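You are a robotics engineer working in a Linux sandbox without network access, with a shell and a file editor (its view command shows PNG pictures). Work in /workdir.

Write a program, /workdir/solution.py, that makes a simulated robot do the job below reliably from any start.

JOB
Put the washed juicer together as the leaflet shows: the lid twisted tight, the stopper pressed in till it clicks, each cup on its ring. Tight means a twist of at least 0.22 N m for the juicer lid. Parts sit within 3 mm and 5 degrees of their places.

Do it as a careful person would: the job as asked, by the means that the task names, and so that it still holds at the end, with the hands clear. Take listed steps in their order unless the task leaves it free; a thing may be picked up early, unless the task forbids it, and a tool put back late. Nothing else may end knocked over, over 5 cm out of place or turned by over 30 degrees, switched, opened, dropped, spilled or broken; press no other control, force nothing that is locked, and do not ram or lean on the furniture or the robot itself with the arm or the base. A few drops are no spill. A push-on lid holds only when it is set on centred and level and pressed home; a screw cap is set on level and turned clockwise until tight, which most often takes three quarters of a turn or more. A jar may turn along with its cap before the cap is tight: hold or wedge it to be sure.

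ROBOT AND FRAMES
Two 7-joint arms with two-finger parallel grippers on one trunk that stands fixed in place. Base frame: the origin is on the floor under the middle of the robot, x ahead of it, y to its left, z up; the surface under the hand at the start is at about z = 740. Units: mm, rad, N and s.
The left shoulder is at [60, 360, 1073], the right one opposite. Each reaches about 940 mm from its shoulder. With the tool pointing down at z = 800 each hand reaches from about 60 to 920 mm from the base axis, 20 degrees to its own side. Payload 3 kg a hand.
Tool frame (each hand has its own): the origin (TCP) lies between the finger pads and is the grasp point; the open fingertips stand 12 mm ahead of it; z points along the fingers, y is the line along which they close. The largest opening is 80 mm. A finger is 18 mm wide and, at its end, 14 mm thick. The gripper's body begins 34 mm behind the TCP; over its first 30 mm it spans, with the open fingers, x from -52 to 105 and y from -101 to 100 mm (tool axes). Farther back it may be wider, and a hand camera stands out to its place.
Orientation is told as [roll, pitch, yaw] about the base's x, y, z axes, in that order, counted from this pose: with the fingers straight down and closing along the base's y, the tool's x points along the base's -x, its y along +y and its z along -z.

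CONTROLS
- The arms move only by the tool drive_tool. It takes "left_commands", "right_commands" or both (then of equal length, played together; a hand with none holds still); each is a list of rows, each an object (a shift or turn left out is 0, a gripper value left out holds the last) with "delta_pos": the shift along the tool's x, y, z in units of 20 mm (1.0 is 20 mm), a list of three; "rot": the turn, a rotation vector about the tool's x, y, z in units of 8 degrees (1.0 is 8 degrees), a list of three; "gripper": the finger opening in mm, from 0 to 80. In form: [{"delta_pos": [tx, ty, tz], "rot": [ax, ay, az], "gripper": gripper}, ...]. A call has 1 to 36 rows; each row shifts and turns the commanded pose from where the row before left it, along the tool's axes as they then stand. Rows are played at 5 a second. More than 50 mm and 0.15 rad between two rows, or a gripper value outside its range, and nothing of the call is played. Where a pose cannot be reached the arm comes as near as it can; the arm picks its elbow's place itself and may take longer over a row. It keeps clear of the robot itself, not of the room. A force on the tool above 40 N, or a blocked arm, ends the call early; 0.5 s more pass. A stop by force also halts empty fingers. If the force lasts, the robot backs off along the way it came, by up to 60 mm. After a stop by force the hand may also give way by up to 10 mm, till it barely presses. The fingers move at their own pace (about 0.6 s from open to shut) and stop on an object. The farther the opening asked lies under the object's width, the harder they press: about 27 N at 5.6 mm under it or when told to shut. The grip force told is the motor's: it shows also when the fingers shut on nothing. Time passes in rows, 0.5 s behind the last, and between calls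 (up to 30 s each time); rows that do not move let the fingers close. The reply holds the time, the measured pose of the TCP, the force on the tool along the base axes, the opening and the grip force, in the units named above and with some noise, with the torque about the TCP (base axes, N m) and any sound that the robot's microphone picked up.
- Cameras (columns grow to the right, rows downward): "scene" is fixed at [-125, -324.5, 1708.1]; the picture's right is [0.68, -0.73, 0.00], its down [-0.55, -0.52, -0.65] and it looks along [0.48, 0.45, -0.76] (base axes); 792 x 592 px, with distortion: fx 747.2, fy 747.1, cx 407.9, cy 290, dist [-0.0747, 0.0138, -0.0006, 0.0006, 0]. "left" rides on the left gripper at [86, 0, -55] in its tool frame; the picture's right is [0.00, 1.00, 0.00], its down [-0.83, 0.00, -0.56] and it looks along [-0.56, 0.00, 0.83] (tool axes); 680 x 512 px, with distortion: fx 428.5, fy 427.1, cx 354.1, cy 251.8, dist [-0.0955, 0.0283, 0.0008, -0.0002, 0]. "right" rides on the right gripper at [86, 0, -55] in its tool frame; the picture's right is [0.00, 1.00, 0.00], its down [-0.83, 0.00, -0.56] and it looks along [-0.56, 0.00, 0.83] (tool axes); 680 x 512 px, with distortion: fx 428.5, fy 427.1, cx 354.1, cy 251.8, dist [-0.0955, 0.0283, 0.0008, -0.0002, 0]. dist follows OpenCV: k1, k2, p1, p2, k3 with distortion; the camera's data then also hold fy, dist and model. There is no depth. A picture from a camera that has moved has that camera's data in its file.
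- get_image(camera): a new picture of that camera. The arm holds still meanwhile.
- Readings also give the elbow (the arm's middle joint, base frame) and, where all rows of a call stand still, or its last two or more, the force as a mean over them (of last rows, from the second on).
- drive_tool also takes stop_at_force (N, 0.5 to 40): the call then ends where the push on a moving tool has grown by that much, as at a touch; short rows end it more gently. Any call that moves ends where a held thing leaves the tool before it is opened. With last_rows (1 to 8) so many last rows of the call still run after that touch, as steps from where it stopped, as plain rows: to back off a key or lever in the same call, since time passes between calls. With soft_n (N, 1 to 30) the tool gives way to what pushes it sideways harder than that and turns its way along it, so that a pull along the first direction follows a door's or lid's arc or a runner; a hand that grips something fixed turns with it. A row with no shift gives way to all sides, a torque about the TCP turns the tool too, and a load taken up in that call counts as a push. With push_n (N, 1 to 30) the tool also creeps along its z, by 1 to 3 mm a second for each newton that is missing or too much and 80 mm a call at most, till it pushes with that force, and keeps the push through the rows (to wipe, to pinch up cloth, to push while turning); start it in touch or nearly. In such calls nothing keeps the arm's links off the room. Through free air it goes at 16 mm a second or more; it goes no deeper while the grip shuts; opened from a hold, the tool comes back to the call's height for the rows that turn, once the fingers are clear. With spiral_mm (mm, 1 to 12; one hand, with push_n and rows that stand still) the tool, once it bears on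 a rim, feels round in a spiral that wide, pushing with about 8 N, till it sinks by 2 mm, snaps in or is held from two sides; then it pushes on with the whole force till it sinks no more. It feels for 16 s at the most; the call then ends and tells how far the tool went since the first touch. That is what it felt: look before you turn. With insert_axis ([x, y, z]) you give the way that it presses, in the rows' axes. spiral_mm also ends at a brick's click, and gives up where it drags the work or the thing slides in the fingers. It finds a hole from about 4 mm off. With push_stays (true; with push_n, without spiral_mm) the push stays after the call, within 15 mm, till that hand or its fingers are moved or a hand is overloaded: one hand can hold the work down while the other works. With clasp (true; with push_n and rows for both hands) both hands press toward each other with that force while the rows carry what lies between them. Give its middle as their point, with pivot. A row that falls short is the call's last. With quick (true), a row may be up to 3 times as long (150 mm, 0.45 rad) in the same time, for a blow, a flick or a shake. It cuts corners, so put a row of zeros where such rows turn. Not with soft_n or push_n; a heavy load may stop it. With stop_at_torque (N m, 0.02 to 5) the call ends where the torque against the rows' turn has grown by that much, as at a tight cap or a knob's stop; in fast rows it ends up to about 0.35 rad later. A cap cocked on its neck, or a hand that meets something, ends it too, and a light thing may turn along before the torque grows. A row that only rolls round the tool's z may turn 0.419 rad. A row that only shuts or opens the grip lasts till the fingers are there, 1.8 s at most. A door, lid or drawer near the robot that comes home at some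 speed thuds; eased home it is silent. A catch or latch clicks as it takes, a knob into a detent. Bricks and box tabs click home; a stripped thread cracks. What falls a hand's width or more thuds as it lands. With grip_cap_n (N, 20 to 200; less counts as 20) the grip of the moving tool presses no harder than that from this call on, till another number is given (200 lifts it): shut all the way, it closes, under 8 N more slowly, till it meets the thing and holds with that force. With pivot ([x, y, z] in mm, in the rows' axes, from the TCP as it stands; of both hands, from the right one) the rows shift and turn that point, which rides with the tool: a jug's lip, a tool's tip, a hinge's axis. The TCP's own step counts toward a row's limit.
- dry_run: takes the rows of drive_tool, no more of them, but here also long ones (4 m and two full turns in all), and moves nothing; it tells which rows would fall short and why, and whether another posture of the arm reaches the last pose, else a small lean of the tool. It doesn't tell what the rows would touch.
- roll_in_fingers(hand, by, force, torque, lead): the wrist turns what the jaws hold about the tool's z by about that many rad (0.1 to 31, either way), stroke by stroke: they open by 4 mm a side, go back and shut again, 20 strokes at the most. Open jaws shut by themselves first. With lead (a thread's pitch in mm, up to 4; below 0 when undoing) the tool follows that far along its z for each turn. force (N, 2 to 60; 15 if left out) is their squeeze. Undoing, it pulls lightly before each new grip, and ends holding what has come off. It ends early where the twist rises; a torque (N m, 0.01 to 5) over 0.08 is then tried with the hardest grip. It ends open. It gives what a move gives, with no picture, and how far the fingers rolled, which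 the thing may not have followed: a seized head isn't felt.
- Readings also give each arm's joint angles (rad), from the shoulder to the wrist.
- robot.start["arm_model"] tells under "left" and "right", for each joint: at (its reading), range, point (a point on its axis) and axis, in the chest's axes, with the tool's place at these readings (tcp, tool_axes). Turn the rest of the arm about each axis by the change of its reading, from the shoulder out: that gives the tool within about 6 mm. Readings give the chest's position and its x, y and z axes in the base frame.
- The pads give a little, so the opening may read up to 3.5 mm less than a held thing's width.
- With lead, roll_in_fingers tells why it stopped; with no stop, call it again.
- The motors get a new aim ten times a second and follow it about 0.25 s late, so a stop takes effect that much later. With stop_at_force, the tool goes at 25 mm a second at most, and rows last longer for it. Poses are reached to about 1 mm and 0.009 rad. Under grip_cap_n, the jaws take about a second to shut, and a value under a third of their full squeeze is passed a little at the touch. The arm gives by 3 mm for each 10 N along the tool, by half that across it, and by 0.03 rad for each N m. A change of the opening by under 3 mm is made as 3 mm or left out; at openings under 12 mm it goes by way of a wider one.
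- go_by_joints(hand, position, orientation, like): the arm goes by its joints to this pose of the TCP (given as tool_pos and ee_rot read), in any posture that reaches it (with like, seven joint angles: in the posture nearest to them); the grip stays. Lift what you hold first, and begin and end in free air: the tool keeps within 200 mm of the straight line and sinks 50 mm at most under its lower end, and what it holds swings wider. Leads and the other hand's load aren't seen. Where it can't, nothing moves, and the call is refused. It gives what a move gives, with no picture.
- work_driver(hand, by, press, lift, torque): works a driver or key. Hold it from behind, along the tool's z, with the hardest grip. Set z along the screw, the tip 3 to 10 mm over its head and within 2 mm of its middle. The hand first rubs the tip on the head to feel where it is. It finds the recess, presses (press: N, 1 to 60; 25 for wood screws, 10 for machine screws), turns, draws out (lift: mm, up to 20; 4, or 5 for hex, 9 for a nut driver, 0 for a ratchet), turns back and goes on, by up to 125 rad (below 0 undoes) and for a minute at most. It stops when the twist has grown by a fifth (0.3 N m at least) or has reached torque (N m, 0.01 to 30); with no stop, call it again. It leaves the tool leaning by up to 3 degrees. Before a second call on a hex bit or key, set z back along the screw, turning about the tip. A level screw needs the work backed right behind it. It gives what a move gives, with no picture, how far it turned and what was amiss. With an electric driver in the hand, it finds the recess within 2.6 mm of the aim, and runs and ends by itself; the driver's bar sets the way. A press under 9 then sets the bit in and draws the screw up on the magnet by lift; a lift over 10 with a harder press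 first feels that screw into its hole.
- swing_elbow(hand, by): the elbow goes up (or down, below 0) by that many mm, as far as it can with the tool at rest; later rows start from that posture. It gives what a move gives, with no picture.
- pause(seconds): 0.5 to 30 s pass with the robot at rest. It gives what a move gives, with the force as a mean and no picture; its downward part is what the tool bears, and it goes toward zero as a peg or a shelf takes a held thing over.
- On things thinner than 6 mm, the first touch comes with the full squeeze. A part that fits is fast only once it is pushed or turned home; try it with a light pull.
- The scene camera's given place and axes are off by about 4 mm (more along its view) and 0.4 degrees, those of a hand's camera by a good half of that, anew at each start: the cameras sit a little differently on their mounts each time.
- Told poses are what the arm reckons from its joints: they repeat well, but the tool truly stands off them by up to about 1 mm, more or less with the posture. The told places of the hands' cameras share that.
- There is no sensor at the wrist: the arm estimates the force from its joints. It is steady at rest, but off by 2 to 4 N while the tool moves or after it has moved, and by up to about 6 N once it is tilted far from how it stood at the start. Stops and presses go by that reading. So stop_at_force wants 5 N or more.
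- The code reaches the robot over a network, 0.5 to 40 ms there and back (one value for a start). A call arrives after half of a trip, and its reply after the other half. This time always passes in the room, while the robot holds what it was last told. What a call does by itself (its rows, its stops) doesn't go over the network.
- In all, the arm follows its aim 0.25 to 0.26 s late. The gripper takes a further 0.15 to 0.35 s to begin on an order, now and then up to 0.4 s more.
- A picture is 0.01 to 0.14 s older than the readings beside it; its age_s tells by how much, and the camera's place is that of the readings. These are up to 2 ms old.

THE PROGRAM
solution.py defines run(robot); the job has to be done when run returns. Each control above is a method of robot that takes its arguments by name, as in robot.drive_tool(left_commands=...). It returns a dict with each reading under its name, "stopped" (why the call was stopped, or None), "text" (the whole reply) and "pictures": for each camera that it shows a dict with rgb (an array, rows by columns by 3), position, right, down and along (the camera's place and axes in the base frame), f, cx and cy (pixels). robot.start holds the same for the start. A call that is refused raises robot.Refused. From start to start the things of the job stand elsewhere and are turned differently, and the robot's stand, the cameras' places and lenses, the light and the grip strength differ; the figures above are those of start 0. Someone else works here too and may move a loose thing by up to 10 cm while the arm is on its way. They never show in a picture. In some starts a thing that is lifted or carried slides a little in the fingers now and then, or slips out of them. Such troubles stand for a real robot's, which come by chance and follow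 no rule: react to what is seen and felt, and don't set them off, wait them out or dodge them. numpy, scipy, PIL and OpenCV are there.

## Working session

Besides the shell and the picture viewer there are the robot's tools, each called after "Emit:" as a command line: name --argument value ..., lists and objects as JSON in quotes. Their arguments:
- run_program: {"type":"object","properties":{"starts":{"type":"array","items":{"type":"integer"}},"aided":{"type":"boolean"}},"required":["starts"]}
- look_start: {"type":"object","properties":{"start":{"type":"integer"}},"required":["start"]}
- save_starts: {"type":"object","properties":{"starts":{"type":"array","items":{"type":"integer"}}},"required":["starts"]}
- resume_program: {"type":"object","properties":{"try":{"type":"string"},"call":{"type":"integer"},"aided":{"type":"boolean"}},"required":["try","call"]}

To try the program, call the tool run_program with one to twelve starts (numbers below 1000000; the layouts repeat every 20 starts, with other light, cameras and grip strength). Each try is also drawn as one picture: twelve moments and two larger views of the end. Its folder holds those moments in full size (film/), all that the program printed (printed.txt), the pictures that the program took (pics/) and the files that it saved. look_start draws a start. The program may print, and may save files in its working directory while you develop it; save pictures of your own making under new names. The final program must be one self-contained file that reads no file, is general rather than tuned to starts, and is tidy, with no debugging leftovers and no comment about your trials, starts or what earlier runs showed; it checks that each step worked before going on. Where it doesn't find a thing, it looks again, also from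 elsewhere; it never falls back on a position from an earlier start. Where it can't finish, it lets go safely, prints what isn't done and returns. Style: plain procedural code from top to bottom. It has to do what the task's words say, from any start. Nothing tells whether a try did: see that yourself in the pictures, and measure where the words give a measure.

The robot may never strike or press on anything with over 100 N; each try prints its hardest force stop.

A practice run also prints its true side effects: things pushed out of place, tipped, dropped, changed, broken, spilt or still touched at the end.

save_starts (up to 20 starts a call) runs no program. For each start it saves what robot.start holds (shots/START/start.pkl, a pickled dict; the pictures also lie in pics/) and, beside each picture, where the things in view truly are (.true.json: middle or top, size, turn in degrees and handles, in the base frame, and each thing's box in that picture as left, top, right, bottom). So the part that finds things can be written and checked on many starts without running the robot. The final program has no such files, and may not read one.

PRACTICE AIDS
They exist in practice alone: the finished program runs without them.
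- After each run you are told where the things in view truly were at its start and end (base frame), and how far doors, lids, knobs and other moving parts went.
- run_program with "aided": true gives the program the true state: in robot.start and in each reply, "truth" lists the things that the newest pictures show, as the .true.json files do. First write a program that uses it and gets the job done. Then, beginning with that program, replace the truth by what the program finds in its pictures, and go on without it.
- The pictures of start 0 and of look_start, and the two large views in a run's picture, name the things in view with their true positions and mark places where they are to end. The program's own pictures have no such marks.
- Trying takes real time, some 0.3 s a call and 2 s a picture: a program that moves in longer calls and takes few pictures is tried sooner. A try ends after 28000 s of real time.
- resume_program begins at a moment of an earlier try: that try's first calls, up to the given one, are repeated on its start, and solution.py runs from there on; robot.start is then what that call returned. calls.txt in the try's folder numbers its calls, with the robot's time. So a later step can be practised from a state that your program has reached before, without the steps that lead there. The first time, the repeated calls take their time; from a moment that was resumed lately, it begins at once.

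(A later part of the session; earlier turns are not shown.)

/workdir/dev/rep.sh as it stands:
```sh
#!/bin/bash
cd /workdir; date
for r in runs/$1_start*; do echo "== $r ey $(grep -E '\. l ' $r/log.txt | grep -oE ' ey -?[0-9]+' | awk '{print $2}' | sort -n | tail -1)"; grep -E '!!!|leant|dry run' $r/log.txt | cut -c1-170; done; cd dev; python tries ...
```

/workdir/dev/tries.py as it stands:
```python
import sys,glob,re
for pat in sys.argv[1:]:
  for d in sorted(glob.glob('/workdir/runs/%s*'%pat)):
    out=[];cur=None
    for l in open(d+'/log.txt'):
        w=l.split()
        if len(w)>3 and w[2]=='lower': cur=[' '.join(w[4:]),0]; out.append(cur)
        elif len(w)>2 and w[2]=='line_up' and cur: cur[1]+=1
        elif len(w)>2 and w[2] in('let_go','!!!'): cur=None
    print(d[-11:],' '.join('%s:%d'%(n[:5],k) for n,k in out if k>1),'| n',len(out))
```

```bash
cd /workdir && export OMP_NUM_THREADS=1 OPENBLAS_NUM_THREADS=1 && python dev/build.py && cat dev/wrap.py | head -150 && cat dev/drill.py && cat dev/build.py
```

```text
1860 lines


# ================= development wrapper
import pickle as _pk, copy as _cp, time as _tm, traceback as _tb
_FULL={'motor':'juicer motor','leaflet':'juicer leaflet','block':'stopper block','hopper':'feed hopper','bowl':'juicer bowl','seal':'shaft seal','gate':'pulp gate','stopper':'spout stopper','auger':'juicer auger','cage':'sweeper cage','strainer':'juice strainer','lid':'juicer lid','pulp cup':'pulp cup','pusher':'food pusher','juice cup':'juice cup'}
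_D=dict(T={},n=0,looks=[],log=open('log.txt','w'),snaps={})
def _L(*a): print('%4d %6.1f'%(_D['n'],state['readings'].get('time',0)),*a,file=_D['log'],flush=True)
def _snap(): return _cp.deepcopy(dict(where=where,held=held,mount=mount,state={k:v for k,v in state.items() if k not in('robot','readings')}))
def _act(control,**k):
    _D['n']+=1
    r=_act0(control,**k)
    for t in r.get('truth') or []: _D['T'][t['name']]=dict(t,n=_D['n'])
    if control=='get_image':
        h=k['camera']; p=r['pictures'][h]
        _D['looks'].append(dict(n=_D['n'],hand=h,pose=pose_of(h),opening=reading(h,'grip_width'),pic={a:b for a,b in p.items() if a!='rgb'},truth=r.get('truth'),other=pose_of(OTHER[h]),**_snap()))
    else:
        ex=' | '.join(l for l in r['text'].split('\n') if not l.startswith(('time','left_','right_','chest','left joints','right joints','truth')))
        for h in HANDS:
            if h+'_commands' in k or k.get('hand')==h:
                p=pose_of(h); _L('     .',h[0],len(k.get(h+'_commands',[])),p[:3].round(1).tolist(),(p[3:]/DEG).round(1).tolist(),'F',r[h+'_ft_force'],'Tz',r[h+'_wrist_torque'][2],'w',r[h+'_grip_width'],r[h+'_finger_force'],'el',round(np.linalg.norm(r[h+'_elbow']-posture(h,p)[2])),'ey',round(r[h+'_elbow'][1]),'q13',np.round(r[h+'_joint angles'][0:3:2],2).tolist(),'J' if control=='go_by_joints' else '',ex[:150])
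    return r
_act0=act; act=_act
def in_reach(hand,poses):
    _D['n']+=1; rows=[row for row in rows_through(hand, poses, 150, 0.5) if row]; t=state['robot'].dry_run(**{hand+'_commands':rows[:36]})['text']
    if 'fall short' in t: _L('   dry run refused',hand,poses[-1].round(1).tolist(),t[:200].replace('\n',' '))
    return 'fall short' not in t
def _true(name,place):
    t=_D['T'].get(_FULL.get(name))
    if not t or place is None: return ''
    c=carry(place,np.array([-2.7,-3.3,0] if name=='bowl' else [0,0,0.])+SHAPES[name]['height']/2*UP); per=SHAPES[name]['period']
    return 'ERR %s yaw %.1f truetilt %s age %d'%((c-t['centre']).round(1).tolist(),wrap(yaw_of(place)-t['yaw']*DEG,per)/DEG if per else 0,t['tilt'],_D['n']-t['n'])
_best_fit0=best_fit
def best_fit(view,name,place,spreads,pivot=None):
    r=_best_fit0(view,name,place,spreads,pivot)
    _L('   fit',name,'q %.2f'%r[0],'moved',(r[1]-place)[:3,3].round(1).tolist(),'yaw %.1f'%(wrap(yaw_of(r[1])-yaw_of(place))/DEG),'tilt %.1f'%(tilt_of(r[1])/DEG),_true(name,r[1]))
    return r
_search0=search
def search(views,name,*a):
    r=_search0(views,name,*a); _L('   search',name,'q %.2f'%r[0],None if r[1] is None else r[1][:2,3].round(1).tolist(),_true(name,r[1])); return r
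_search_fallen0=search_fallen
def search_fallen(views,name,spots):
    t=_tm.process_time(); r=_search_fallen0(views,name,spots); _L('   fallen',name,'q %.2f'%r[0],None if r[1] is None else 'tilt %.0f'%(tilt_of(r[1])/DEG),_true(name,r[1]),'spots',[s[:2].round().tolist() for s in spots],'cpu %.0f'%(_tm.process_time()-t)); return r
def _trace(fn):
    f=globals()[fn]
    def g(*a,**k):
        _L(fn,*[x for x in a if isinstance(x,(str,tuple))])
        try: return f(*a,**k)
        except Trouble as e:
            if not hasattr(e,'told'):
                e.told=1; _L('!!!',fn,e); _D.setdefault('msgs',[]).append(str(e))
                if 'to be seen' in str(e) and _D['msgs'].count(str(e))>1: print('Trouble twice:',e); raise SystemExit
            raise
    g.__name__=fn; globals()[fn]=g
for _f in _TRACE: _trace(_f)
_persist0=persist
def _save(): _pk.dump(dict(looks=_D['looks'],snaps=_D['snaps']),open('dbg.pkl','wb'))
def persist(step,*a):
    tag=' '.join([step.__name__,*a])
    if _D.get('skip'):
        if tag!=_D['skip']: return True
        _D['skip']=None; s=_RESUME_STATE; where.update(s['where']); held.update(s['held']); mount.update(s['mount']); state.update(s['state']); state.setdefault('blocked',[])
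        if 'left_tool_pos' not in state['readings']: act('pause',seconds=0.5)
    if tag==_STOP: raise SystemExit
    _D['snaps'][tag]=dict(_snap(),n=_D['n']); _L('=====',tag,'cpu %.0f'%_tm.process_time())
    r=_persist0(step,*a); _save(); return r
_run0=run
def run(robot):
    _D['skip']=_RESUME; _D['n']=_RESUME_STATE['n'] if _RESUME else 0
    try: _run0(robot)
    except SystemExit: print('stopped at',_STOP)
    except Exception: print(_tb.format_exc()[-900:])
    finally: _save()
    print('calls',_D['n'],'looks',len(_D['looks']),'cpu %.0f'%_tm.process_time())

# ================= practice: let parts drop on purpose in the course of the job
_take1=take
def take(name,key,pose):
    _take1(name,key,pose); hand=key[0]
    if 'todo' not in _D:
        x=int(abs(state['robot'].start['right_tool_pos'][0])*10); _D['R']=np.random.default_rng(x+_SEED)
        _D['todo']=[str(n) for n in _D['R'].choice(_DRILL,_COUNT,replace=False)]; print('drops',_D['todo'])
    if name in _D['todo']:
        _D['todo'].remove(name); R=_D['R']; p=pose_of(hand); goal=moved(p,[0,0,R.uniform(50,130)])
        goal[4]+=R.uniform(15,35)*DEG*(-1 if p[4]>0.3 else 1); goal[:2]+=unit(where['motor'][:2,3]-p[:2])*R.uniform(0,30)
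        try: travel(hand,goal)
        except Trouble:
            if hand not in held: raise
        act('drive_tool',**{hand+'_commands':[{'gripper':min(reading(hand,'grip_width')+25,80)},{},{},{}]})
        _L('!!! DROPPED',name); check_hold(hand)
"""build.py [final] | [stop=TAG] [resume=RUN:TAG]"""
import sys,glob,pickle
src=''.join(open(f).read() for f in sorted(glob.glob('/workdir/src/[a-z]_*.py')))
o=dict(a.split('=',1) for a in sys.argv[1:] if '=' in a)
if 'final' not in sys.argv:
    src+="\n_TRACE=[f for f in 'take set_aside move_on_table line_up lower turn_in_auger twist reach_for let_go press_seal check_seated touch_top recover find travel stand_up'.split() if f in globals()]\n_STOP=%r\n"%o.get('stop')
    if 'resume' in o:
        run,tag=o['resume'].split(':'); d=glob.glob('/workdir/runs/%s*'%run)[0]; s=pickle.load(open(d+'/dbg.pkl','rb'))['snaps'][tag]
        src+='import pickle\n_RESUME=%r\n_RESUME_STATE=pickle.loads(%r)\n'%(tag,pickle.dumps(s)); print('resume',d,'call',s['n'])
    else: src+='_RESUME=None\n'
    src+=open('/workdir/dev/wrap.py').read()
    if 'drill' in o: src+='_DRILL=%r\n_SEED=%d\n_COUNT=%d\n'%(o['drill'].split(','),int(o.get('seed',0)),int(o.get('count',1)))+open('/workdir/dev/drill.py').read()
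open('/workdir/solution.py','w').write(src.rstrip()+'\n'); compile(src,'s','exec'); print(len(src.split('\n')),'lines')
```

Emit:
run_program --starts '[134,135,136,137,138,139,140,142]' --aided true

```text
start 134: the program ran to its end; ended at 670 s after 784 calls; force stops 0; side effects: ju auger is still touched; picture: runs/035_start134/film.png
truly, at the start (base frame, mm): juicer motor middle [596.0, -9.0, 803.0], turned -92.0 degrees; juicer bowl middle [688.0, 265.0, 765.0], turned -82.0 degrees; shaft seal middle [702.0, 88.0, 746.0], turned -89.0 degrees; sweeper cage middle [444.0, 267.0, 767.0], turned 85.0 degrees; juice strainer middle [476.0, 391.0, 772.0], turned -35.0 degrees; juicer auger middle [443.0, -148.0, 777.0], turned -7.0 degrees; feed hopper middle [772.0, -331.0, 762.0], turned -25.0 degrees; food pusher middle [419.0, -298.0, 784.0], turned 115.0 degrees; pulp gate middle [526.0, 159.0, 756.0], turned -98.0 degrees; juice cup middle [842.0, 355.0, 778.0], turned 23.0 degrees; pulp cup middle [553.0, -392.0, 778.0], turned -152.0 degrees; juicer lid middle [613.0, -252.0, 787.0], turned -136.0 degrees; spout stopper middle [558.0, 199.0, 752.0], turned -15.0 degrees; stopper block middle [485.0, 0.0, 749.0], turned -90.0 degrees; juicer leaflet middle [899.0, 25.0, 873.0], turned -92.0 degrees
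truly, at the end (base frame, mm): juicer motor middle [596.0, -9.0, 803.0], turned -92.0 degrees; juicer bowl middle [592.0, -6.0, 860.0], turned -92.0 degrees; shaft seal middle [595.0, -9.0, 842.0], turned 79.0 degrees; sweeper cage middle [595.0, -9.0, 866.0], turned 144.0 degrees; juice strainer middle [595.0, -9.0, 871.0], turned 82.0 degrees; juicer auger middle [583.0, 8.0, 1068.0], turned -134.0 degrees; feed hopper middle [772.0, -331.0, 762.0], turned -25.0 degrees; food pusher middle [419.0, -298.0, 784.0], turned 115.0 degrees; pulp gate middle [526.0, 159.0, 756.0], turned -98.0 degrees; juice cup middle [842.0, 355.0, 778.0], turned 23.0 degrees; pulp cup middle [553.0, -392.0, 778.0], turned -152.0 degrees; juicer lid middle [613.0, -252.0, 787.0], turned -136.0 degrees; spout stopper middle [558.0, 199.0, 752.0], turned -15.0 degrees; stopper block middle [485.0, 0.0, 749.0], turned -90.0 degrees; juicer leaflet middle [899.0, 25.0, 873.0], turned -92.0 degrees
Trouble: the seal is not where it was
Trouble: the seal is not where it was
Trouble: the seal is not where it was
Trouble: the auger does not go on to its seat
Trouble: no clear way for the right hand
Trouble: no clear way for the right hand
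Trouble: no clear way for the right hand
Trouble: no clear way for the right hand
Trouble: no clear way for the right hand
Trouble: no clear way for the right hand
Trouble: no clear way for the right hand
Trouble: no clear way for the right hand
Trouble: no clear way for the right hand
Trouble: no clear way for the right hand
Trouble: no clear way for the right hand
Trouble: no clear way for the right hand
Trouble: no clear way for the right hand
Trouble: no clear way for the right hand
Trouble: no clear way for the right hand
Trouble: no clear way for the right hand
Trouble: no clear way for the right hand
Trouble: no clear way for the right hand
Trouble: no clear way for the right hand
Trouble: no clear way for the right hand
Trouble: no clear way for the right hand
Trouble: no clear way for the right hand
Trouble: no clear way for the right hand
Not done: auger, lid, gate, stopper, hopper, pusher, pulp cup, juice cup
calls 784 looks 70 cpu 169

start 135: the program ran to its end; ended at 736 s after 593 calls; force stops 0; side effects: none; picture: runs/035_start135/film.png
truly, at the start (base frame, mm): juicer motor middle [512.0, 59.0, 803.0], turned -90.0 degrees; juicer bowl middle [568.0, 322.0, 765.0], turned -2.0 degrees; shaft seal middle [603.0, -125.0, 746.0], turned 74.0 degrees; sweeper cage middle [351.0, 298.0, 767.0], turned -47.0 degrees; juice strainer middle [446.0, 450.0, 772.0], turned 127.0 degrees; juicer auger middle [354.0, -188.0, 777.0], turned -178.0 degrees; feed hopper middle [577.0, -359.0, 762.0], turned -142.0 degrees; food pusher middle [386.0, -60.0, 784.0], turned 165.0 degrees; pulp gate middle [407.0, -154.0, 756.0], turned 0.0 degrees; juice cup middle [662.0, 505.0, 778.0], turned 25.0 degrees; pulp cup middle [424.0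, -333.0, 778.0], turned 97.0 degrees; juicer lid middle [489.0, -179.0, 787.0], turned 86.0 degrees; spout stopper middle [341.0, 132.0, 752.0], turned -141.0 degrees; stopper block middle [385.0, 50.0, 749.0], turned -90.0 degrees; juicer leaflet middle [792.0, 100.0, 873.0], turned -90.0 degrees
truly, at the end (base frame, mm): juicer motor middle [512.0, 59.0, 803.0], turned -90.0 degrees; juicer bowl middle [508.0, 62.0, 860.0], turned -92.0 degrees; sweeper cage middle [511.0, 59.0, 866.0], turned -109.0 degrees; juice strainer middle [510.0, 59.0, 871.0], turned 66.0 degrees; juicer auger middle [512.0, 59.0, 885.0], turned 155.0 degrees; feed hopper middle [511.0, 59.0, 980.0], turned 128.0 degrees; food pusher middle [510.0, 59.0, 971.0], turned 167.0 degrees; pulp gate middle [509.0, -23.0, 864.0], turned -92.0 degrees; juice cup middle [512.0, 159.0, 785.0], turned -170.0 degrees; pulp cup middle [512.0, -41.0, 785.0], turned 22.0 degrees; juicer lid middle [511.0, 59.0, 922.0], turned -95.0 degrees; spout stopper middle [514.0, 148.0, 865.0], turned -83.0 degrees
The juicer is put together.
calls 593 looks 84 cpu 118

start 136: the program ran to its end; ended at 764 s after 606 calls; force stops 0; side effects: none; picture: runs/035_start136/film.png
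truly, at the start (base frame, mm): juicer motor middle [605.0, 6.0, 803.0], turned -93.0 degrees; juicer bowl middle [638.0, 302.0, 765.0], turned -93.0 degrees; shaft seal middle [733.0, -19.0, 746.0], turned 0.0 degrees; sweeper cage middle [479.0, 251.0, 767.0], turned -151.0 degrees; juice strainer middle [777.0, 427.0, 772.0], turned 17.0 degrees; juicer auger middle [430.0, -142.0, 777.0], turned 84.0 degrees; feed hopper middle [840.0, -284.0, 762.0], turned 9.0 degrees; food pusher middle [471.0, -244.0, 784.0], turned -120.0 degrees; pulp gate middle [410.0, 34.0, 756.0], turned -29.0 degrees; juice cup middle [460.0, 365.0, 778.0], turned 104.0 degrees; pulp cup middle [433.0, -391.0, 778.0], turned -161.0 degrees; juicer lid middle [631.0, -228.0, 787.0], turned -4.0 degrees; spout stopper middle [472.0, 71.0, 752.0], turned 122.0 degrees; juicer leaflet middle [898.0, 53.0, 873.0], turned -96.0 degrees; stopper block middle [485.0, 0.0, 749.0], turned -90.0 degrees
truly, at the end (base frame, mm): juicer motor middle [605.0, 6.0, 803.0], turned -93.0 degrees; juicer bowl middle [601.0, 10.0, 860.0], turned -93.0 degrees; sweeper cage middle [603.0, 7.0, 866.0], turned 161.0 degrees; juice strainer middle [604.0, 7.0, 871.0], turned 43.0 degrees; juicer auger middle [605.0, 6.0, 885.0], turned 83.0 degrees; feed hopper middle [604.0, 7.0, 980.0], turned 84.0 degrees; food pusher middle [604.0, 7.0, 972.0], turned -121.0 degrees; pulp gate middle [599.0, -75.0, 864.0], turned -94.0 degrees; juice cup middle [610.0, 106.0, 785.0], turned -169.0 degrees; pulp cup middle [600.0, -94.0, 785.0], turned 91.0 degrees; juicer lid middle [604.0, 7.0, 922.0], turned 173.0 degrees; spout stopper middle [609.0, 95.0, 865.0], turned 13.0 degrees
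Trouble: the lid does not sit right
Trouble: the lid does not sit right
Trouble: the lid does not sit right
The juicer is put together.
calls 606 looks 88 cpu 119

start 137: the program ran to its end; ended at 959 s after 751 calls; force stops 0; side effects: none; picture: runs/035_start137/film.png
truly, at the start (base frame, mm): juicer motor middle [626.0, -43.0, 803.0], turned 100.0 degrees; juicer bowl middle [691.0, 247.0, 765.0], turned -84.0 degrees; shaft seal middle [508.0, 333.0, 746.0], turned -140.0 degrees; sweeper cage middle [559.0, 217.0, 767.0], turned 86.0 degrees; juice strainer middle [450.0, 119.0, 772.0], turned -86.0 degrees; juicer auger middle [437.0, -207.0, 777.0], turned 110.0 degrees; feed hopper middle [861.0, -362.0, 762.0], turned 70.0 degrees; food pusher middle [412.0, -5.0, 784.0], turned -86.0 degrees; pulp gate middle [418.0, -103.0, 756.0], turned -102.0 degrees; juice cup middle [573.0, 447.0, 778.0], turned -120.0 degrees; pulp cup middle [454.0, -382.0, 778.0], turned 178.0 degrees; juicer lid middle [591.0, -349.0, 787.0], turned -6.0 degrees; spout stopper middle [437.0, 218.0, 752.0], turned -64.0 degrees; stopper block middle [485.0, 0.0, 749.0], turned -90.0 degrees; juicer leaflet middle [907.0, -4.0, 873.0], turned -83.0 degrees
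truly, at the end (base frame, mm): juicer motor middle [626.0, -43.0, 803.0], turned 100.0 degrees; juicer bowl middle [630.0, -45.0, 860.0], turned 101.0 degrees; sweeper cage middle [626.0, -43.0, 866.0], turned 126.0 degrees; juice strainer middle [627.0, -43.0, 871.0], turned 179.0 degrees; juicer auger middle [627.0, -43.0, 885.0], turned 107.0 degrees; feed hopper middle [625.0, -43.0, 980.0], turned 170.0 degrees; food pusher middle [625.0, -43.0, 972.0], turned -75.0 degrees; pulp gate middle [610.0, 37.0, 864.0], turned 102.0 degrees; juice cup middle [644.0, -141.0, 785.0], turned 145.0 degrees; pulp cup middle [609.0, 55.0, 785.0], turned -83.0 degrees; juicer lid middle [626.0, -43.0, 922.0], turned -174.0 degrees; spout stopper middle [643.0, -130.0, 865.0], turned 171.0 degrees
Trouble: the strainer is not where it was
Trouble: the strainer is not in the left hand
Trouble: the stopper is not in the right hand
The juicer is put together.
calls 751 looks 110 cpu 167

start 138: the program ran to its end; ended at 715 s after 569 calls; force stops 0; side effects: none; picture: runs/035_start138/film.png
truly, at the start (base frame, mm): juicer motor middle [568.0, 31.0, 803.0], turned -80.0 degrees; juicer bowl middle [610.0, 300.0, 765.0], turned 180.0 degrees; shaft seal middle [440.0, -33.0, 746.0], turned -92.0 degrees; sweeper cage middle [434.0, 300.0, 767.0], turned -58.0 degrees; juice strainer middle [381.0, 147.0, 772.0], turned -89.0 degrees; juicer auger middle [546.0, -320.0, 777.0], turned -113.0 degrees; feed hopper middle [713.0, -340.0, 762.0], turned -87.0 degrees; food pusher middle [434.0, -350.0, 784.0], turned -51.0 degrees; pulp gate middle [489.0, -226.0, 756.0], turned -31.0 degrees; juice cup middle [674.0, 488.0, 778.0], turned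 34.0 degrees; pulp cup middle [380.0, -198.0, 778.0], turned 164.0 degrees; juicer lid middle [607.0, -194.0, 787.0], turned 178.0 degrees; spout stopper middle [416.0, -86.0, 752.0], turned -18.0 degrees; stopper block middle [435.0, 50.0, 749.0], turned -90.0 degrees
truly, at the end (base frame, mm): juicer motor middle [568.0, 31.0, 803.0], turned -80.0 degrees; juicer bowl middle [563.0, 34.0, 860.0], turned -80.0 degrees; sweeper cage middle [567.0, 32.0, 866.0], turned -108.0 degrees; juice strainer middle [567.0, 32.0, 871.0], turned -110.0 degrees; juicer auger middle [568.0, 31.0, 885.0], turned -137.0 degrees; feed hopper middle [567.0, 32.0, 980.0], turned -73.0 degrees; food pusher middle [567.0, 32.0, 971.0], turned -41.0 degrees; pulp gate middle [581.0, -49.0, 864.0], turned -79.0 degrees; juice cup middle [549.0, 129.0, 785.0], turned -165.0 degrees; pulp cup middle [586.0, -67.0, 785.0], turned 84.0 degrees; juicer lid middle [567.0, 32.0, 922.0], turned 8.0 degrees; spout stopper middle [552.0, 119.0, 865.0], turned 22.0 degrees
Trouble: the hopper is not where it was
The juicer is put together.
calls 569 looks 88 cpu 137

start 139: the program ran to its end; ended at 753 s after 592 calls; force stops 0; side effects: none; picture: runs/035_start139/film.png
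truly, at the start (base frame, mm): juicer motor middle [560.0, 56.0, 803.0], turned -81.0 degrees; juicer bowl middle [681.0, 389.0, 765.0], turned -8.0 degrees; shaft seal middle [309.0, 1.0, 746.0], turned -100.0 degrees; sweeper cage middle [462.0, 287.0, 767.0], turned -7.0 degrees; juice strainer middle [331.0, 274.0, 772.0], turned -83.0 degrees; juicer auger middle [393.0, -256.0, 777.0], turned 169.0 degrees; feed hopper middle [657.0, -364.0, 762.0], turned 133.0 degrees; food pusher middle [397.0, -46.0, 784.0], turned -91.0 degrees; pulp gate middle [293.0, -326.0, 756.0], turned 136.0 degrees; juice cup middle [493.0, 429.0, 778.0], turned -28.0 degrees; pulp cup middle [419.0, -409.0, 778.0], turned -98.0 degrees; juicer lid middle [540.0, -192.0, 787.0], turned 23.0 degrees; spout stopper middle [662.0, 277.0, 752.0], turned 50.0 degrees; stopper block middle [385.0, 50.0, 749.0], turned -90.0 degrees; juicer leaflet middle [788.0, 12.0, 873.0], turned -95.0 degrees
truly, at the end (base frame, mm): juicer motor middle [560.0, 56.0, 803.0], turned -81.0 degrees; juicer bowl middle [556.0, 59.0, 860.0], turned -81.0 degrees; sweeper cage middle [559.0, 57.0, 866.0], turned -43.0 degrees; juice strainer middle [560.0, 57.0, 871.0], turned -120.0 degrees; juicer auger middle [560.0, 56.0, 885.0], turned 163.0 degrees; feed hopper middle [560.0, 57.0, 980.0], turned -158.0 degrees; food pusher middle [560.0, 56.0, 971.0], turned -82.0 degrees; pulp gate middle [572.0, -24.0, 864.0], turned 99.0 degrees; juice cup middle [544.0, 155.0, 785.0], turned 101.0 degrees; pulp cup middle [576.0, -43.0, 785.0], turned 136.0 degrees; juicer lid middle [560.0, 57.0, 922.0], turned -148.0 degrees; spout stopper middle [546.0, 144.0, 865.0], turned 43.0 degrees
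Trouble: the bowl is not where it was
The juicer is put together.
calls 592 looks 88 cpu 141

start 140: the program ran to its end; ended at 779 s after 620 calls; force stops 0; side effects: none; picture: runs/035_start140/film.png
truly, at the start (base frame, mm): juicer motor middle [520.0, 150.0, 803.0], turned -90.0 degrees; juicer bowl middle [694.0, 478.0, 765.0], turned -77.0 degrees; shaft seal middle [557.0, 485.0, 746.0], turned 69.0 degrees; sweeper cage middle [352.0, 377.0, 767.0], turned 120.0 degrees; juice strainer middle [473.0, 375.0, 772.0], turned 1.0 degrees; juicer auger middle [301.0, 121.0, 777.0], turned 107.0 degrees; feed hopper middle [742.0, -275.0, 762.0], turned 156.0 degrees; food pusher middle [378.0, -80.0, 784.0], turned -86.0 degrees; pulp gate middle [559.0, 338.0, 756.0], turned -96.0 degrees; juice cup middle [608.0, 638.0, 778.0], turned -71.0 degrees; pulp cup middle [446.0, -225.0, 778.0], turned 95.0 degrees; juicer lid middle [516.0, -89.0, 787.0], turned 98.0 degrees; spout stopper middle [348.0, -168.0, 752.0], turned -92.0 degrees; stopper block middle [385.0, 150.0, 749.0], turned -90.0 degrees; juicer leaflet middle [787.0, 120.0, 873.0], turned -95.0 degrees
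truly, at the end (base frame, mm): juicer motor middle [520.0, 150.0, 803.0], turned -90.0 degrees; juicer bowl middle [516.0, 154.0, 860.0], turned -90.0 degrees; sweeper cage middle [521.0, 152.0, 866.0], turned -178.0 degrees; juice strainer middle [520.0, 152.0, 871.0], turned 60.0 degrees; juicer auger middle [520.0, 150.0, 885.0], turned 91.0 degrees; feed hopper middle [519.0, 151.0, 980.0], turned 157.0 degrees; food pusher middle [519.0, 151.0, 972.0], turned -85.0 degrees; juice cup middle [520.0, 250.0, 785.0], turned 79.0 degrees; pulp cup middle [520.0, 50.0, 785.0], turned 35.0 degrees; juicer lid middle [520.0, 151.0, 922.0], turned -78.0 degrees; spout stopper middle [520.0, 239.0, 865.0], turned 165.0 degrees
Trouble: the seal is not in the left hand
Trouble: the lid is not where it was
The juicer is put together.
calls 620 looks 94 cpu 142

start 142: the program ran to its end; ended at 803 s after 642 calls; force stops 0; side effects: none; picture: runs/035_start142/film.png
truly, at the start (base frame, mm): juicer motor middle [661.0, 61.0, 803.0], turned -88.0 degrees; juicer bowl middle [713.0, 341.0, 765.0], turned -68.0 degrees; shaft seal middle [776.0, 51.0, 746.0], turned 7.0 degrees; sweeper cage middle [507.0, 174.0, 767.0], turned -168.0 degrees; juice strainer middle [529.0, 413.0, 772.0], turned 52.0 degrees; juicer auger middle [491.0, -35.0, 777.0], turned -101.0 degrees; feed hopper middle [749.0, -386.0, 762.0], turned 112.0 degrees; food pusher middle [521.0, -369.0, 784.0], turned 93.0 degrees; pulp gate middle [561.0, -33.0, 756.0], turned 149.0 degrees; juice cup middle [716.0, 512.0, 778.0], turned 43.0 degrees; pulp cup middle [598.0, -304.0, 778.0], turned 178.0 degrees; juicer lid middle [661.0, -165.0, 787.0], turned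 -105.0 degrees; spout stopper middle [529.0, -175.0, 752.0], turned -39.0 degrees; stopper block middle [535.0, 50.0, 749.0], turned -90.0 degrees
truly, at the end (base frame, mm): juicer motor middle [661.0, 61.0, 803.0], turned -88.0 degrees; juicer bowl middle [657.0, 64.0, 860.0], turned -89.0 degrees; sweeper cage middle [661.0, 61.0, 866.0], turned 178.0 degrees; juice strainer middle [661.0, 61.0, 871.0], turned 98.0 degrees; juicer auger middle [661.0, 61.0, 885.0], turned -97.0 degrees; feed hopper middle [661.0, 61.0, 980.0], turned 173.0 degrees; food pusher middle [661.0, 61.0, 971.0], turned 96.0 degrees; pulp gate middle [662.0, -21.0, 864.0], turned 90.0 degrees; juice cup middle [659.0, 161.0, 785.0], turned -135.0 degrees; pulp cup middle [664.0, -39.0, 785.0], turned 45.0 degrees; juicer lid middle [661.0, 61.0, 922.0], turned 75.0 degrees; spout stopper middle [660.0, 150.0, 865.0], turned -111.0 degrees
Trouble: the pusher is not where it was
The juicer is put together.
calls 642 looks 96 cpu 138
```

```bash
cd /workdir && export OMP_NUM_THREADS=1 OPENBLAS_NUM_THREADS=1 && dev/rep.sh 035 2>&1 | cut -c1-220 | awk '!s[$0]++' | head -120
```

```text
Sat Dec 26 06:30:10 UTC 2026
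== runs/035_start134 ey 374
  99  132.4 !!! reach_for the seal is not where it was
 130  181.4 !!! reach_for the seal is not where it was
 163  233.1 !!! reach_for the seal is not where it was
 493  609.3 !!! lower the auger does not go on to its seat
 496  611.3    dry run refused right [723.4, -192.8, 865.8, 0.0, 0.2, -0.3] right hand would fall short: row 1, 2, 3, 4, 5, 6, 7, 8 (row 1: joint 7 at its end (1 is at th
 497  611.3    dry run refused right [723.4, -192.8, 865.8, 0.0, 0.2, -0.3] right hand would fall short: row 1, 2, 3, 4, 5, 6, 7, 8 (row 1: joint 7 at its end (1 is at th
 498  611.3    dry run refused right [723.4, -192.8, 865.8, 0.0, 0.2, -0.3] right hand would fall short: row 1, 3, 4, 5, 6, 7, 8, 9 (row 1: joint 7 at its end (1 is at th
 499  611.3    dry run refused right [723.4, -192.8, 865.8, 0.0, 0.2, -0.3] right hand would fall short: row 1, 3, 4, 5, 6, 7, 8, 9 (row 1: joint 7 at its end (1 is at th
 500  611.3    dry run refused right [723.4, -192.8, 865.8, 0.0, 0.2, -0.3] right hand would fall short: row 1, 2, 3, 4, 5, 6, 7, 8 (row 1: joint 7 at its end (1 is at th
 501  611.3    dry run refused right [723.4, -192.8, 865.8, 0.0, 0.2, -0.3] right hand would fall short: row 1, 3, 4, 5, 6, 7, 8, 9 (row 1: joint 7 at its end (1 is at th
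 502  611.3    dry run refused right [723.4, -192.8, 865.8, 0.0, 0.2, -0.3] right hand would fall short: row 1, 3, 4, 5, 6, 7, 8, 9 (row 1: joint 7 at its end (1 is at th
 503  611.3    dry run refused right [723.4, -192.8, 865.8, 0.0, 0.2, -0.3] right hand would fall short: row 1, 2, 3, 4, 5, 6, 7, 8 (row 1: joint 7 at its end (1 is at th
 504  611.3    dry run refused right [723.4, -192.8, 865.8, 0.0, 0.2, -0.3] right hand would fall short: row 1, 3, 4, 5, 6, 7, 8, 9 (row 1: joint 7 at its end (1 is at th
 505  611.3    dry run refused right [723.4, -192.8, 865.8, 0.0, 0.2, -0.3] right hand would fall short: row 1, 3, 4, 5, 6, 7, 8, 9 (row 1: joint 7 at its end (1 is at th
 506  611.3    dry run refused right [723.4, -192.8, 865.8, 0.0, 0.2, -0.3] right hand would fall short: row 1, 2, 3, 4, 5, 6, 7, 8 (row 1: joint 7 at its end (1 is at th
 507  611.3    dry run refused right [723.4, -192.8, 865.8, 0.0, 0.2, -0.3] right hand would fall short: row 1, 3, 4, 5, 6, 7, 8, 9 (row 1: joint 7 at its end (1 is at th
 507  611.3 !!! travel no clear way for the right hand
 509  614.7    dry run refused right [722.5, -114.9, 865.8, 0.0, 0.2, -0.8] right hand would fall short: row 1, 2, 3, 4, 5, 6, 7, 8 (row 1: joint 7 at its end (1 is at th
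 510  614.7    dry run refused right [722.5, -114.9, 865.8, 0.0, 0.2, -0.8] right hand would fall short: row 1, 2, 3, 4, 5, 6, 7, 8 (row 1: joint 7 at its end (1 is at th
 511  614.7    dry run refused right [722.5, -114.9, 865.8, 0.0, 0.2, -0.8] right hand would fall short: row 1, 3, 4, 5, 6, 7, 8, 9 (row 1: joint 7 at its end (1 is at th
 512  614.7    dry run refused right [722.5, -114.9, 865.8, 0.0, 0.2, -0.8] right hand would fall short: row 1, 3, 4, 5, 6, 7, 8, 9 (row 1: joint 7 at its end (1 is at th
 513  614.7    dry run refused right [722.5, -114.9, 865.8, 0.0, 0.2, -0.8] right hand would fall short: row 1, 2, 3, 4, 5, 6, 7, 8 (row 1: joint 7 at its end (1 is at th
 514  614.7    dry run refused right [722.5, -114.9, 865.8, 0.0, 0.2, -0.8] right hand would fall short: row 1, 3, 4, 5, 6, 7, 8, 9 (row 1: joint 7 at its end (1 is at th
 515  614.7    dry run refused right [722.5, -114.9, 865.8, 0.0, 0.2, -0.8] right hand would fall short: row 1, 3, 4, 5, 6, 7, 8, 9 (row 1: joint 7 at its end (1 is at th
 516  614.7    dry run refused right [722.5, -114.9, 865.8, 0.0, 0.2, -0.8] right hand would fall short: row 1, 2, 3, 4, 5, 6, 7, 8 (row 1: joint 7 at its end (1 is at th
 517  614.7    dry run refused right [722.5, -114.9, 865.8, 0.0, 0.2, -0.8] right hand would fall short: row 1, 3, 4, 5, 6, 7, 8, 9 (row 1: joint 7 at its end (1 is at th
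 518  614.7    dry run refused right [722.5, -114.9, 865.8, 0.0, 0.2, -0.8] right hand would fall short: row 1, 3, 4, 5, 6, 7, 8, 9 (row 1: joint 7 at its end (1 is at th
 519  614.7    dry run refused right [722.5, -114.9, 865.8, 0.0, 0.2, -0.8] right hand would fall short: row 1, 2, 3, 4, 5, 6, 7, 8 (row 1: joint 7 at its end (1 is at th
 520  614.7    dry run refused right [722.5, -114.9, 865.8, 0.0, 0.2, -0.8] right hand would fall short: row 1, 3, 4, 5, 6, 7, 8, 9 (row 1: joint 7 at its end (1 is at th
 520  614.7 !!! travel no clear way for the right hand
 522  617.7    dry run refused right [683.5, -351.6, 865.8, 0.0, 0.2, 0.0] right hand would fall short: row 2, 3, 4, 5, 6, 7, 8 (row 2: joint 7 at its end (1 is at the sh
 523  617.7    dry run refused right [683.5, -351.6, 865.8, 0.0, 0.2, 0.0] right hand would fall short: row 2, 3, 4, 5, 6, 7, 8 (row 2: joint 7 at its end (1 is at the sh
 524  617.7    dry run refused right [683.5, -351.6, 865.8, 0.0, 0.2, 0.0] right hand would fall short: row 1, 2, 3, 4, 5, 6, 7, 8 (row 1: joint 7 at its end (1 is at the
 525  617.7    dry run refused right [683.5, -351.6, 865.8, 0.0, 0.2, 0.0] right hand would fall short: row 4, 5, 6, 7, 8, 9, 10, 11 (row 4: joint 7 at its end (1 is at t
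 526  617.7    dry run refused right [683.5, -351.6, 865.8, 0.0, 0.2, 0.0] right hand would fall short: row 4, 5, 6, 7, 8, 9, 10, 11 (row 4: joint 7 at its end (1 is at t
 527  617.7    dry run refused right [683.5, -351.6, 865.8, 0.0, 0.2, 0.0] right hand would fall short: row 4, 5, 6, 7, 8, 9, 10, 11 (row 4: joint 7 at its end (1 is at t
 528  617.7    dry run refused right [683.5, -351.6, 865.8, 0.0, 0.2, 0.0] right hand would fall short: row 4, 5, 6, 7, 8, 9, 10, 11 (row 4: joint 7 at its end (1 is at t
 529  617.7    dry run refused right [683.5, -351.6, 865.8, 0.0, 0.2, 0.0] right hand would fall short: row 1, 2, 3, 4, 5, 6, 7, 8 (row 1: joint 7 at its end (1 is at the
 530  617.7    dry run refused right [683.5, -351.6, 865.8, 0.0, 0.2, 0.0] right hand would fall short: row 1, 4, 5, 6, 7, 8, 9, 10, 11 (row 1: joint 7 at its end (1 is a
 531  617.7    dry run refused right [683.5, -351.6, 865.8, 0.0, 0.2, 0.0] right hand would fall short: row 1, 4, 5, 6, 7, 8, 9, 10, 11 (row 1: joint 7 at its end (1 is a
 532  617.7    dry run refused right [683.5, -351.6, 865.8, 0.0, 0.2, 0.0] right hand would fall short: row 4, 5, 6, 7, 8, 9, 10, 11 (row 4: joint 2, 7 at its end (1 is a
 533  617.7    dry run refused right [683.5, -351.6, 865.8, 0.0, 0.2, 0.0] right hand would fall short: row 4, 5, 6, 7, 8, 9, 10, 11 (row 4: joint 2, 7 at its end (1 is a
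 533  617.7 !!! travel no clear way for the right hand
 535  621.1    dry run refused right [483.5, -71.6, 865.8, 0.0, 0.2, 0.0] right hand would fall short: row 2, 3, 4, 5, 6, 7, 8 (row 2: joint 7 at its end (1 is at the sho
 536  621.1    dry run refused right [483.5, -71.6, 865.8, 0.0, 0.2, 0.0] right hand would fall short: row 2, 3, 4, 5, 6, 7, 8 (row 2: joint 7 at its end (1 is at the sho
 537  621.1    dry run refused right [483.5, -71.6, 865.8, 0.0, 0.2, 0.0] right hand would fall short: row 1, 2, 3, 4, 5, 6, 7, 8 (row 1: joint 7 at its end (1 is at the 
 538  621.1    dry run refused right [483.5, -71.6, 865.8, 0.0, 0.2, 0.0] right hand would fall short: row 3, 4, 5, 6, 7, 8, 9 (row 3: joint 7 at its end (1 is at the sho
 539  621.1    dry run refused right [483.5, -71.6, 865.8, 0.0, 0.2, 0.0] right hand would fall short: row 3, 4, 5, 6, 7, 8, 9 (row 3: joint 7 at its end (1 is at the sho
 540  621.1    dry run refused right [483.5, -71.6, 865.8, 0.0, 0.2, 0.0] right hand would fall short: row 3, 4, 5, 6, 7, 8, 9 (row 3: joint 7 at its end (1 is at the sho
 541  621.1    dry run refused right [483.5, -71.6, 865.8, 0.0, 0.2, 0.0] right hand would fall short: row 3, 4, 5, 6, 7, 8, 9 (row 3: joint 7 at its end (1 is at the sho
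 542  621.1    dry run refused right [483.5, -71.6, 865.8, 0.0, 0.2, 0.0] right hand would fall short: row 1, 2, 3, 4, 5, 6, 7, 8 (row 1: joint 7 at its end (1 is at the 
 543  621.1    dry run refused right [483.5, -71.6, 865.8, 0.0, 0.2, 0.0] right hand would fall short: row 1, 3, 4, 5, 6, 7, 8, 9 (row 1: joint 7 at its end (1 is at the 
 544  621.1    dry run refused right [483.5, -71.6, 865.8, 0.0, 0.2, 0.0] right hand would fall short: row 1, 3, 4, 5, 6, 7, 8, 9 (row 1: joint 7 at its end (1 is at the 
 545  621.1    dry run refused right [483.5, -71.6, 865.8, 0.0, 0.2, 0.0] right hand would fall short: row 1, 2, 3, 4, 5, 6, 7, 8 (row 1: joint 7 at its end (1 is at the 
 546  621.1    dry run refused right [483.5, -71.6, 865.8, 0.0, 0.2, 0.0] right hand would fall short: row 4, 5, 6, 7, 8, 9, 10 (row 4: joint 2, 7 at its end (1 is at the
 546  621.1 !!! travel no clear way for the right hand
 548  624.5    dry run refused right [483.4, 67.2, 865.8, 0.0, 0.2, -0.3] right hand would fall short: row 2, 3, 4, 5, 6, 7, 8 (row 2: joint 7 at its end (1 is at the sho
 549  624.5    dry run refused right [483.4, 67.2, 865.8, 0.0, 0.2, -0.3] right hand would fall short: row 2, 3, 4, 5, 6, 7, 8 (row 2: joint 7 at its end (1 is at the sho
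 550  624.5    dry run refused right [483.4, 67.2, 865.8, 0.0, 0.2, -0.3] right hand would fall short: row 2, 3, 4, 5, 6, 7, 8 (row 2: joint 7 at its end (1 is at the sho
 551  624.5    dry run refused right [483.4, 67.2, 865.8, 0.0, 0.2, -0.3] right hand would fall short: row 2, 3, 4, 5, 6, 7, 8 (row 2: joint 7 at its end (1 is at the sho
 552  624.5    dry run refused right [483.4, 67.2, 865.8, 0.0, 0.2, -0.3] right hand would fall short: row 2, 3, 4, 5, 6, 7, 8, 9 (row 2: joint 7 at its end (1 is at the 
 553  624.5    dry run refused right [483.4, 67.2, 865.8, 0.0, 0.2, -0.3] right hand would fall short: row 2, 3, 4, 5, 6, 7, 8, 9 (row 2: joint 7 at its end (1 is at the 
 554  624.5    dry run refused right [483.4, 67.2, 865.8, 0.0, 0.2, -0.3] right hand would fall short: row 2, 3, 4, 5, 6, 7, 8, 9 (row 2: joint 7 at its end (1 is at the 
 555  624.5    dry run refused right [483.4, 67.2, 865.8, 0.0, 0.2, -0.3] right hand would fall short: row 2, 3, 4, 5, 6, 7, 8, 9 (row 2: joint 7 at its end (1 is at the 
 556  624.5    dry run refused right [483.4, 67.2, 865.8, 0.0, 0.2, -0.3] right hand would fall short: row 2, 3, 4, 5, 6, 7, 8, 9 (row 2: joint 7 at its end (1 is at the 
 557  624.5    dry run refused right [483.4, 67.2, 865.8, 0.0, 0.2, -0.3] right hand would fall short: row 2, 3, 4, 5, 6, 7, 8, 9 (row 2: joint 7 at its end (1 is at the 
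 558  624.5    dry run refused right [483.4, 67.2, 865.8, 0.0, 0.2, -0.3] right hand would fall short: row 1, 2, 3, 4, 5, 6, 7, 8 (row 1: joint 7 at its end (1 is at the 
 559  624.5    dry run refused right [483.4, 67.2, 865.8, 0.0, 0.2, -0.3] right hand would fall short: row 2, 3, 4, 5, 6, 7, 8, 9 (row 2: joint 7 at its end (1 is at the 
 559  624.5 !!! travel no clear way for the right hand
 561  627.6    dry run refused right [723.5, -271.6, 865.8, 0.0, 0.2, 0.0] right hand would fall short: row 2, 3, 4, 5, 6, 7, 8 (row 2: joint 7 at its end (1 is at the sh
 562  627.6    dry run refused right [723.5, -271.6, 865.8, 0.0, 0.2, 0.0] right hand would fall short: row 2, 3, 4, 5, 6, 7, 8 (row 2: joint 7 at its end (1 is at the sh
 563  627.6    dry run refused right [723.5, -271.6, 865.8, 0.0, 0.2, 0.0] right hand would fall short: row 2, 3, 4, 5, 6, 7, 8 (row 2: joint 7 at its end (1 is at the sh
 564  627.6    dry run refused right [723.5, -271.6, 865.8, 0.0, 0.2, 0.0] right hand would fall short: row 2, 3, 4, 5, 6, 7, 8 (row 2: joint 7 at its end (1 is at the sh
 565  627.6    dry run refused right [723.5, -271.6, 865.8, 0.0, 0.2, 0.0] right hand would fall short: row 4, 5, 6, 7, 8, 9, 10, 11 (row 4: joint 7 at its end (1 is at t
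 566  627.6    dry run refused right [723.5, -271.6, 865.8, 0.0, 0.2, 0.0] right hand would fall short: row 4, 5, 6, 7, 8, 9, 10, 11 (row 4: joint 7 at its end (1 is at t
 567  627.6    dry run refused right [723.5, -271.6, 865.8, 0.0, 0.2, 0.0] right hand would fall short: row 4, 5, 6, 7, 8, 9, 10, 11 (row 4: joint 7 at its end (1 is at t
 568  627.6    dry run refused right [723.5, -271.6, 865.8, 0.0, 0.2, 0.0] right hand would fall short: row 4, 5, 6, 7, 8, 9, 10, 11 (row 4: joint 7 at its end (1 is at t
 569  627.6    dry run refused right [723.5, -271.6, 865.8, 0.0, 0.2, 0.0] right hand would fall short: row 4, 5, 6, 7, 8, 9, 10, 11 (row 4: joint 7 at its end (1 is at t
 570  627.6    dry run refused right [723.5, -271.6, 865.8, 0.0, 0.2, 0.0] right hand would fall short: row 4, 5, 6, 7, 8, 9, 10, 11 (row 4: joint 7 at its end (1 is at t
 571  627.6    dry run refused right [723.5, -271.6, 865.8, 0.0, 0.2, 0.0] right hand would fall short: row 1, 2, 3, 4, 5, 6, 7, 8 (row 1: joint 7 at its end (1 is at the
 572  627.6    dry run refused right [723.5, -271.6, 865.8, 0.0, 0.2, 0.0] right hand would fall short: row 4, 5, 6, 7, 8, 9, 10, 11 (row 4: joint 7 at its end (1 is at t
 572  627.6 !!! travel no clear way for the right hand
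 574  630.9    dry run refused right [779.5, -236.5, 865.8, 0.0, 0.2, -1.6] right hand would fall short: row 2, 3, 4, 5, 6, 7, 8 (row 2: joint 7 at its end (1 is at the s
 575  630.9    dry run refused right [779.5, -236.5, 865.8, 0.0, 0.2, -1.6] right hand would fall short: row 2, 3, 4, 5, 6, 7, 8 (row 2: joint 7 at its end (1 is at the s
 576  630.9    dry run refused right [779.5, -236.5, 865.8, 0.0, 0.2, -1.6] right hand would fall short: row 2, 3, 4, 5, 6, 7, 8 (row 2: joint 7 at its end (1 is at the s
 577  630.9    dry run refused right [779.5, -236.5, 865.8, 0.0, 0.2, -1.6] right hand would fall short: row 1, 2, 3, 4, 5, 6, 7, 8 (row 1: joint 7 at its end (1 is at th
 578  630.9    dry run refused right [779.5, -236.5, 865.8, 0.0, 0.2, -1.6] right hand would fall short: row 4, 5, 6, 7, 8, 9, 10 (row 4: joint 7 at its end (1 is at the 
 579  630.9    dry run refused right [779.5, -236.5, 865.8, 0.0, 0.2, -1.6] right hand would fall short: row 4, 5, 6, 7, 8, 9, 10 (row 4: joint 7 at its end (1 is at the 
 580  630.9    dry run refused right [779.5, -236.5, 865.8, 0.0, 0.2, -1.6] right hand would fall short: row 4, 5, 6, 7, 8, 9, 10 (row 4: joint 7 at its end (1 is at the 
 581  630.9    dry run refused right [779.5, -236.5, 865.8, 0.0, 0.2, -1.6] right hand would fall short: row 4, 5, 6, 7, 8, 9, 10 (row 4: joint 7 at its end (1 is at the 
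 582  630.9    dry run refused right [779.5, -236.5, 865.8, 0.0, 0.2, -1.6] right hand would fall short: row 4, 5, 6, 7, 8, 9, 10 (row 4: joint 7 at its end (1 is at the 
 583  630.9    dry run refused right [779.5, -236.5, 865.8, 0.0, 0.2, -1.6] right hand would fall short: row 4, 5, 6, 7, 8, 9, 10 (row 4: joint 7 at its end (1 is at the 
 584  630.9    dry run refused right [779.5, -236.5, 865.8, 0.0, 0.2, -1.6] right hand would fall short: row 1, 2, 3, 4, 5, 6, 7, 8 (row 1: joint 7 at its end (1 is at th
 585  630.9    dry run refused right [779.5, -236.5, 865.8, 0.0, 0.2, -1.6] right hand would fall short: row 1, 4, 5, 6, 7, 8, 9, 10 (row 1: joint 7 at its end (1 is at t
 585  630.9 !!! travel no clear way for the right hand
 587  633.8    dry run refused right [443.5, -131.6, 865.8, 0.0, 0.2, 0.0] right hand would fall short: row 2, 3, 4, 5, 6, 7, 8 (row 2: joint 7 at its end (1 is at the sh
 588  633.8    dry run refused right [443.5, -131.6, 865.8, 0.0, 0.2, 0.0] right hand would fall short: row 2, 3, 4, 5, 6, 7, 8 (row 2: joint 7 at its end (1 is at the sh
 589  633.8    dry run refused right [443.5, -131.6, 865.8, 0.0, 0.2, 0.0] right hand would fall short: row 2, 3, 4, 5, 6, 7, 8 (row 2: joint 7 at its end (1 is at the sh
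 590  633.8    dry run refused right [443.5, -131.6, 865.8, 0.0, 0.2, 0.0] right hand would fall short: row 2, 3, 4, 5, 6, 7, 8 (row 2: joint 7 at its end (1 is at the sh
 591  633.8    dry run refused right [443.5, -131.6, 865.8, 0.0, 0.2, 0.0] right hand would fall short: row 3, 4, 5, 6, 7, 8, 9, 10 (row 3: joint 7 at its end (1 is at th
 592  633.8    dry run refused right [443.5, -131.6, 865.8, 0.0, 0.2, 0.0] right hand would fall short: row 3, 4, 5, 6, 7, 8, 9, 10 (row 3: joint 7 at its end (1 is at th
 593  633.8    dry run refused right [443.5, -131.6, 865.8, 0.0, 0.2, 0.0] right hand would fall short: row 3, 4, 5, 6, 7, 8, 9 (row 3: joint 7 at its end (1 is at the sh
 594  633.8    dry run refused right [443.5, -131.6, 865.8, 0.0, 0.2, 0.0] right hand would fall short: row 3, 4, 5, 6, 7, 8, 9 (row 3: joint 7 at its end (1 is at the sh
 595  633.8    dry run refused right [443.5, -131.6, 865.8, 0.0, 0.2, 0.0] right hand would fall short: row 1, 2, 3, 4, 5, 6, 7, 8 (row 1: joint 7 at its end (1 is at the
 596  633.8    dry run refused right [443.5, -131.6, 865.8, 0.0, 0.2, 0.0] right hand would fall short: row 3, 4, 5, 6, 7, 8, 9, 10 (row 3: joint 7 at its end (1 is at th
 597  633.8    dry run refused right [443.5, -131.6, 865.8, 0.0, 0.2, 0.0] right hand would fall short: row 3, 4, 5, 6, 7, 8, 9, 10 (row 3: joint 7 at its end (1 is at th
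 598  633.8    dry run refused right [443.5, -131.6, 865.8, 0.0, 0.2, 0.0] right hand would fall short: row 3, 4, 5, 6, 7, 8, 9 (row 3: joint 7 at its end (1 is at the sh
 598  633.8 !!! travel no clear way for the right hand
 600  636.4    dry run refused right [503.5, -311.6, 865.8, 0.0, 0.2, 0.0] right hand would fall short: row 2, 3, 4, 5, 6, 7, 8 (row 2: joint 7 at its end (1 is at the sh
 601  636.4    dry run refused right [503.5, -311.6, 865.8, 0.0, 0.2, 0.0] right hand would fall short: row 2, 3, 4, 5, 6, 7, 8 (row 2: joint 7 at its end (1 is at the sh
 602  636.4    dry run refused right [503.5, -311.6, 865.8, 0.0, 0.2, 0.0] right hand would fall short: row 2, 3, 4, 5, 6, 7, 8 (row 2: joint 7 at its end (1 is at the sh
 603  636.4    dry run refused right [503.5, -311.6, 865.8, 0.0, 0.2, 0.0] right hand would fall short: row 2, 3, 4, 5, 6, 7, 8 (row 2: joint 7 at its end (1 is at the sh
 604  636.4    dry run refused right [503.5, -311.6, 865.8, 0.0, 0.2, 0.0] right hand would fall short: row 1, 2, 3, 4, 5, 6, 7, 8 (row 1: joint 7 at its end (1 is at the
 605  636.4    dry run refused right [503.5, -311.6, 865.8, 0.0, 0.2, 0.0] right hand would fall short: row 4, 5, 6, 7, 8, 9, 10, 11 (row 4: joint 7 at its end (1 is at t
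 606  636.4    dry run refused right [503.5, -311.6, 865.8, 0.0, 0.2, 0.0] right hand would fall short: row 4, 5, 6, 7, 8, 9, 10, 11 (row 4: joint 7 at its end (1 is at t
 607  636.4    dry run refused right [503.5, -311.6, 865.8, 0.0, 0.2, 0.0] right hand would fall short: row 4, 5, 6, 7, 8, 9, 10, 11 (row 4: joint 7 at its end (1 is at t
 608  636.4    dry run refused right [503.5, -311.6, 865.8, 0.0, 0.2, 0.0] right hand would fall short: row 4, 5, 6, 7, 8, 9, 10, 11 (row 4: joint 7 at its end (1 is at t
 609  636.4    dry run refused right [503.5, -311.6, 865.8, 0.0, 0.2, 0.0] right hand would fall short: row 4, 5, 6, 7, 8, 9, 10, 11 (row 4: joint 2, 7 at its end (1 is a
```

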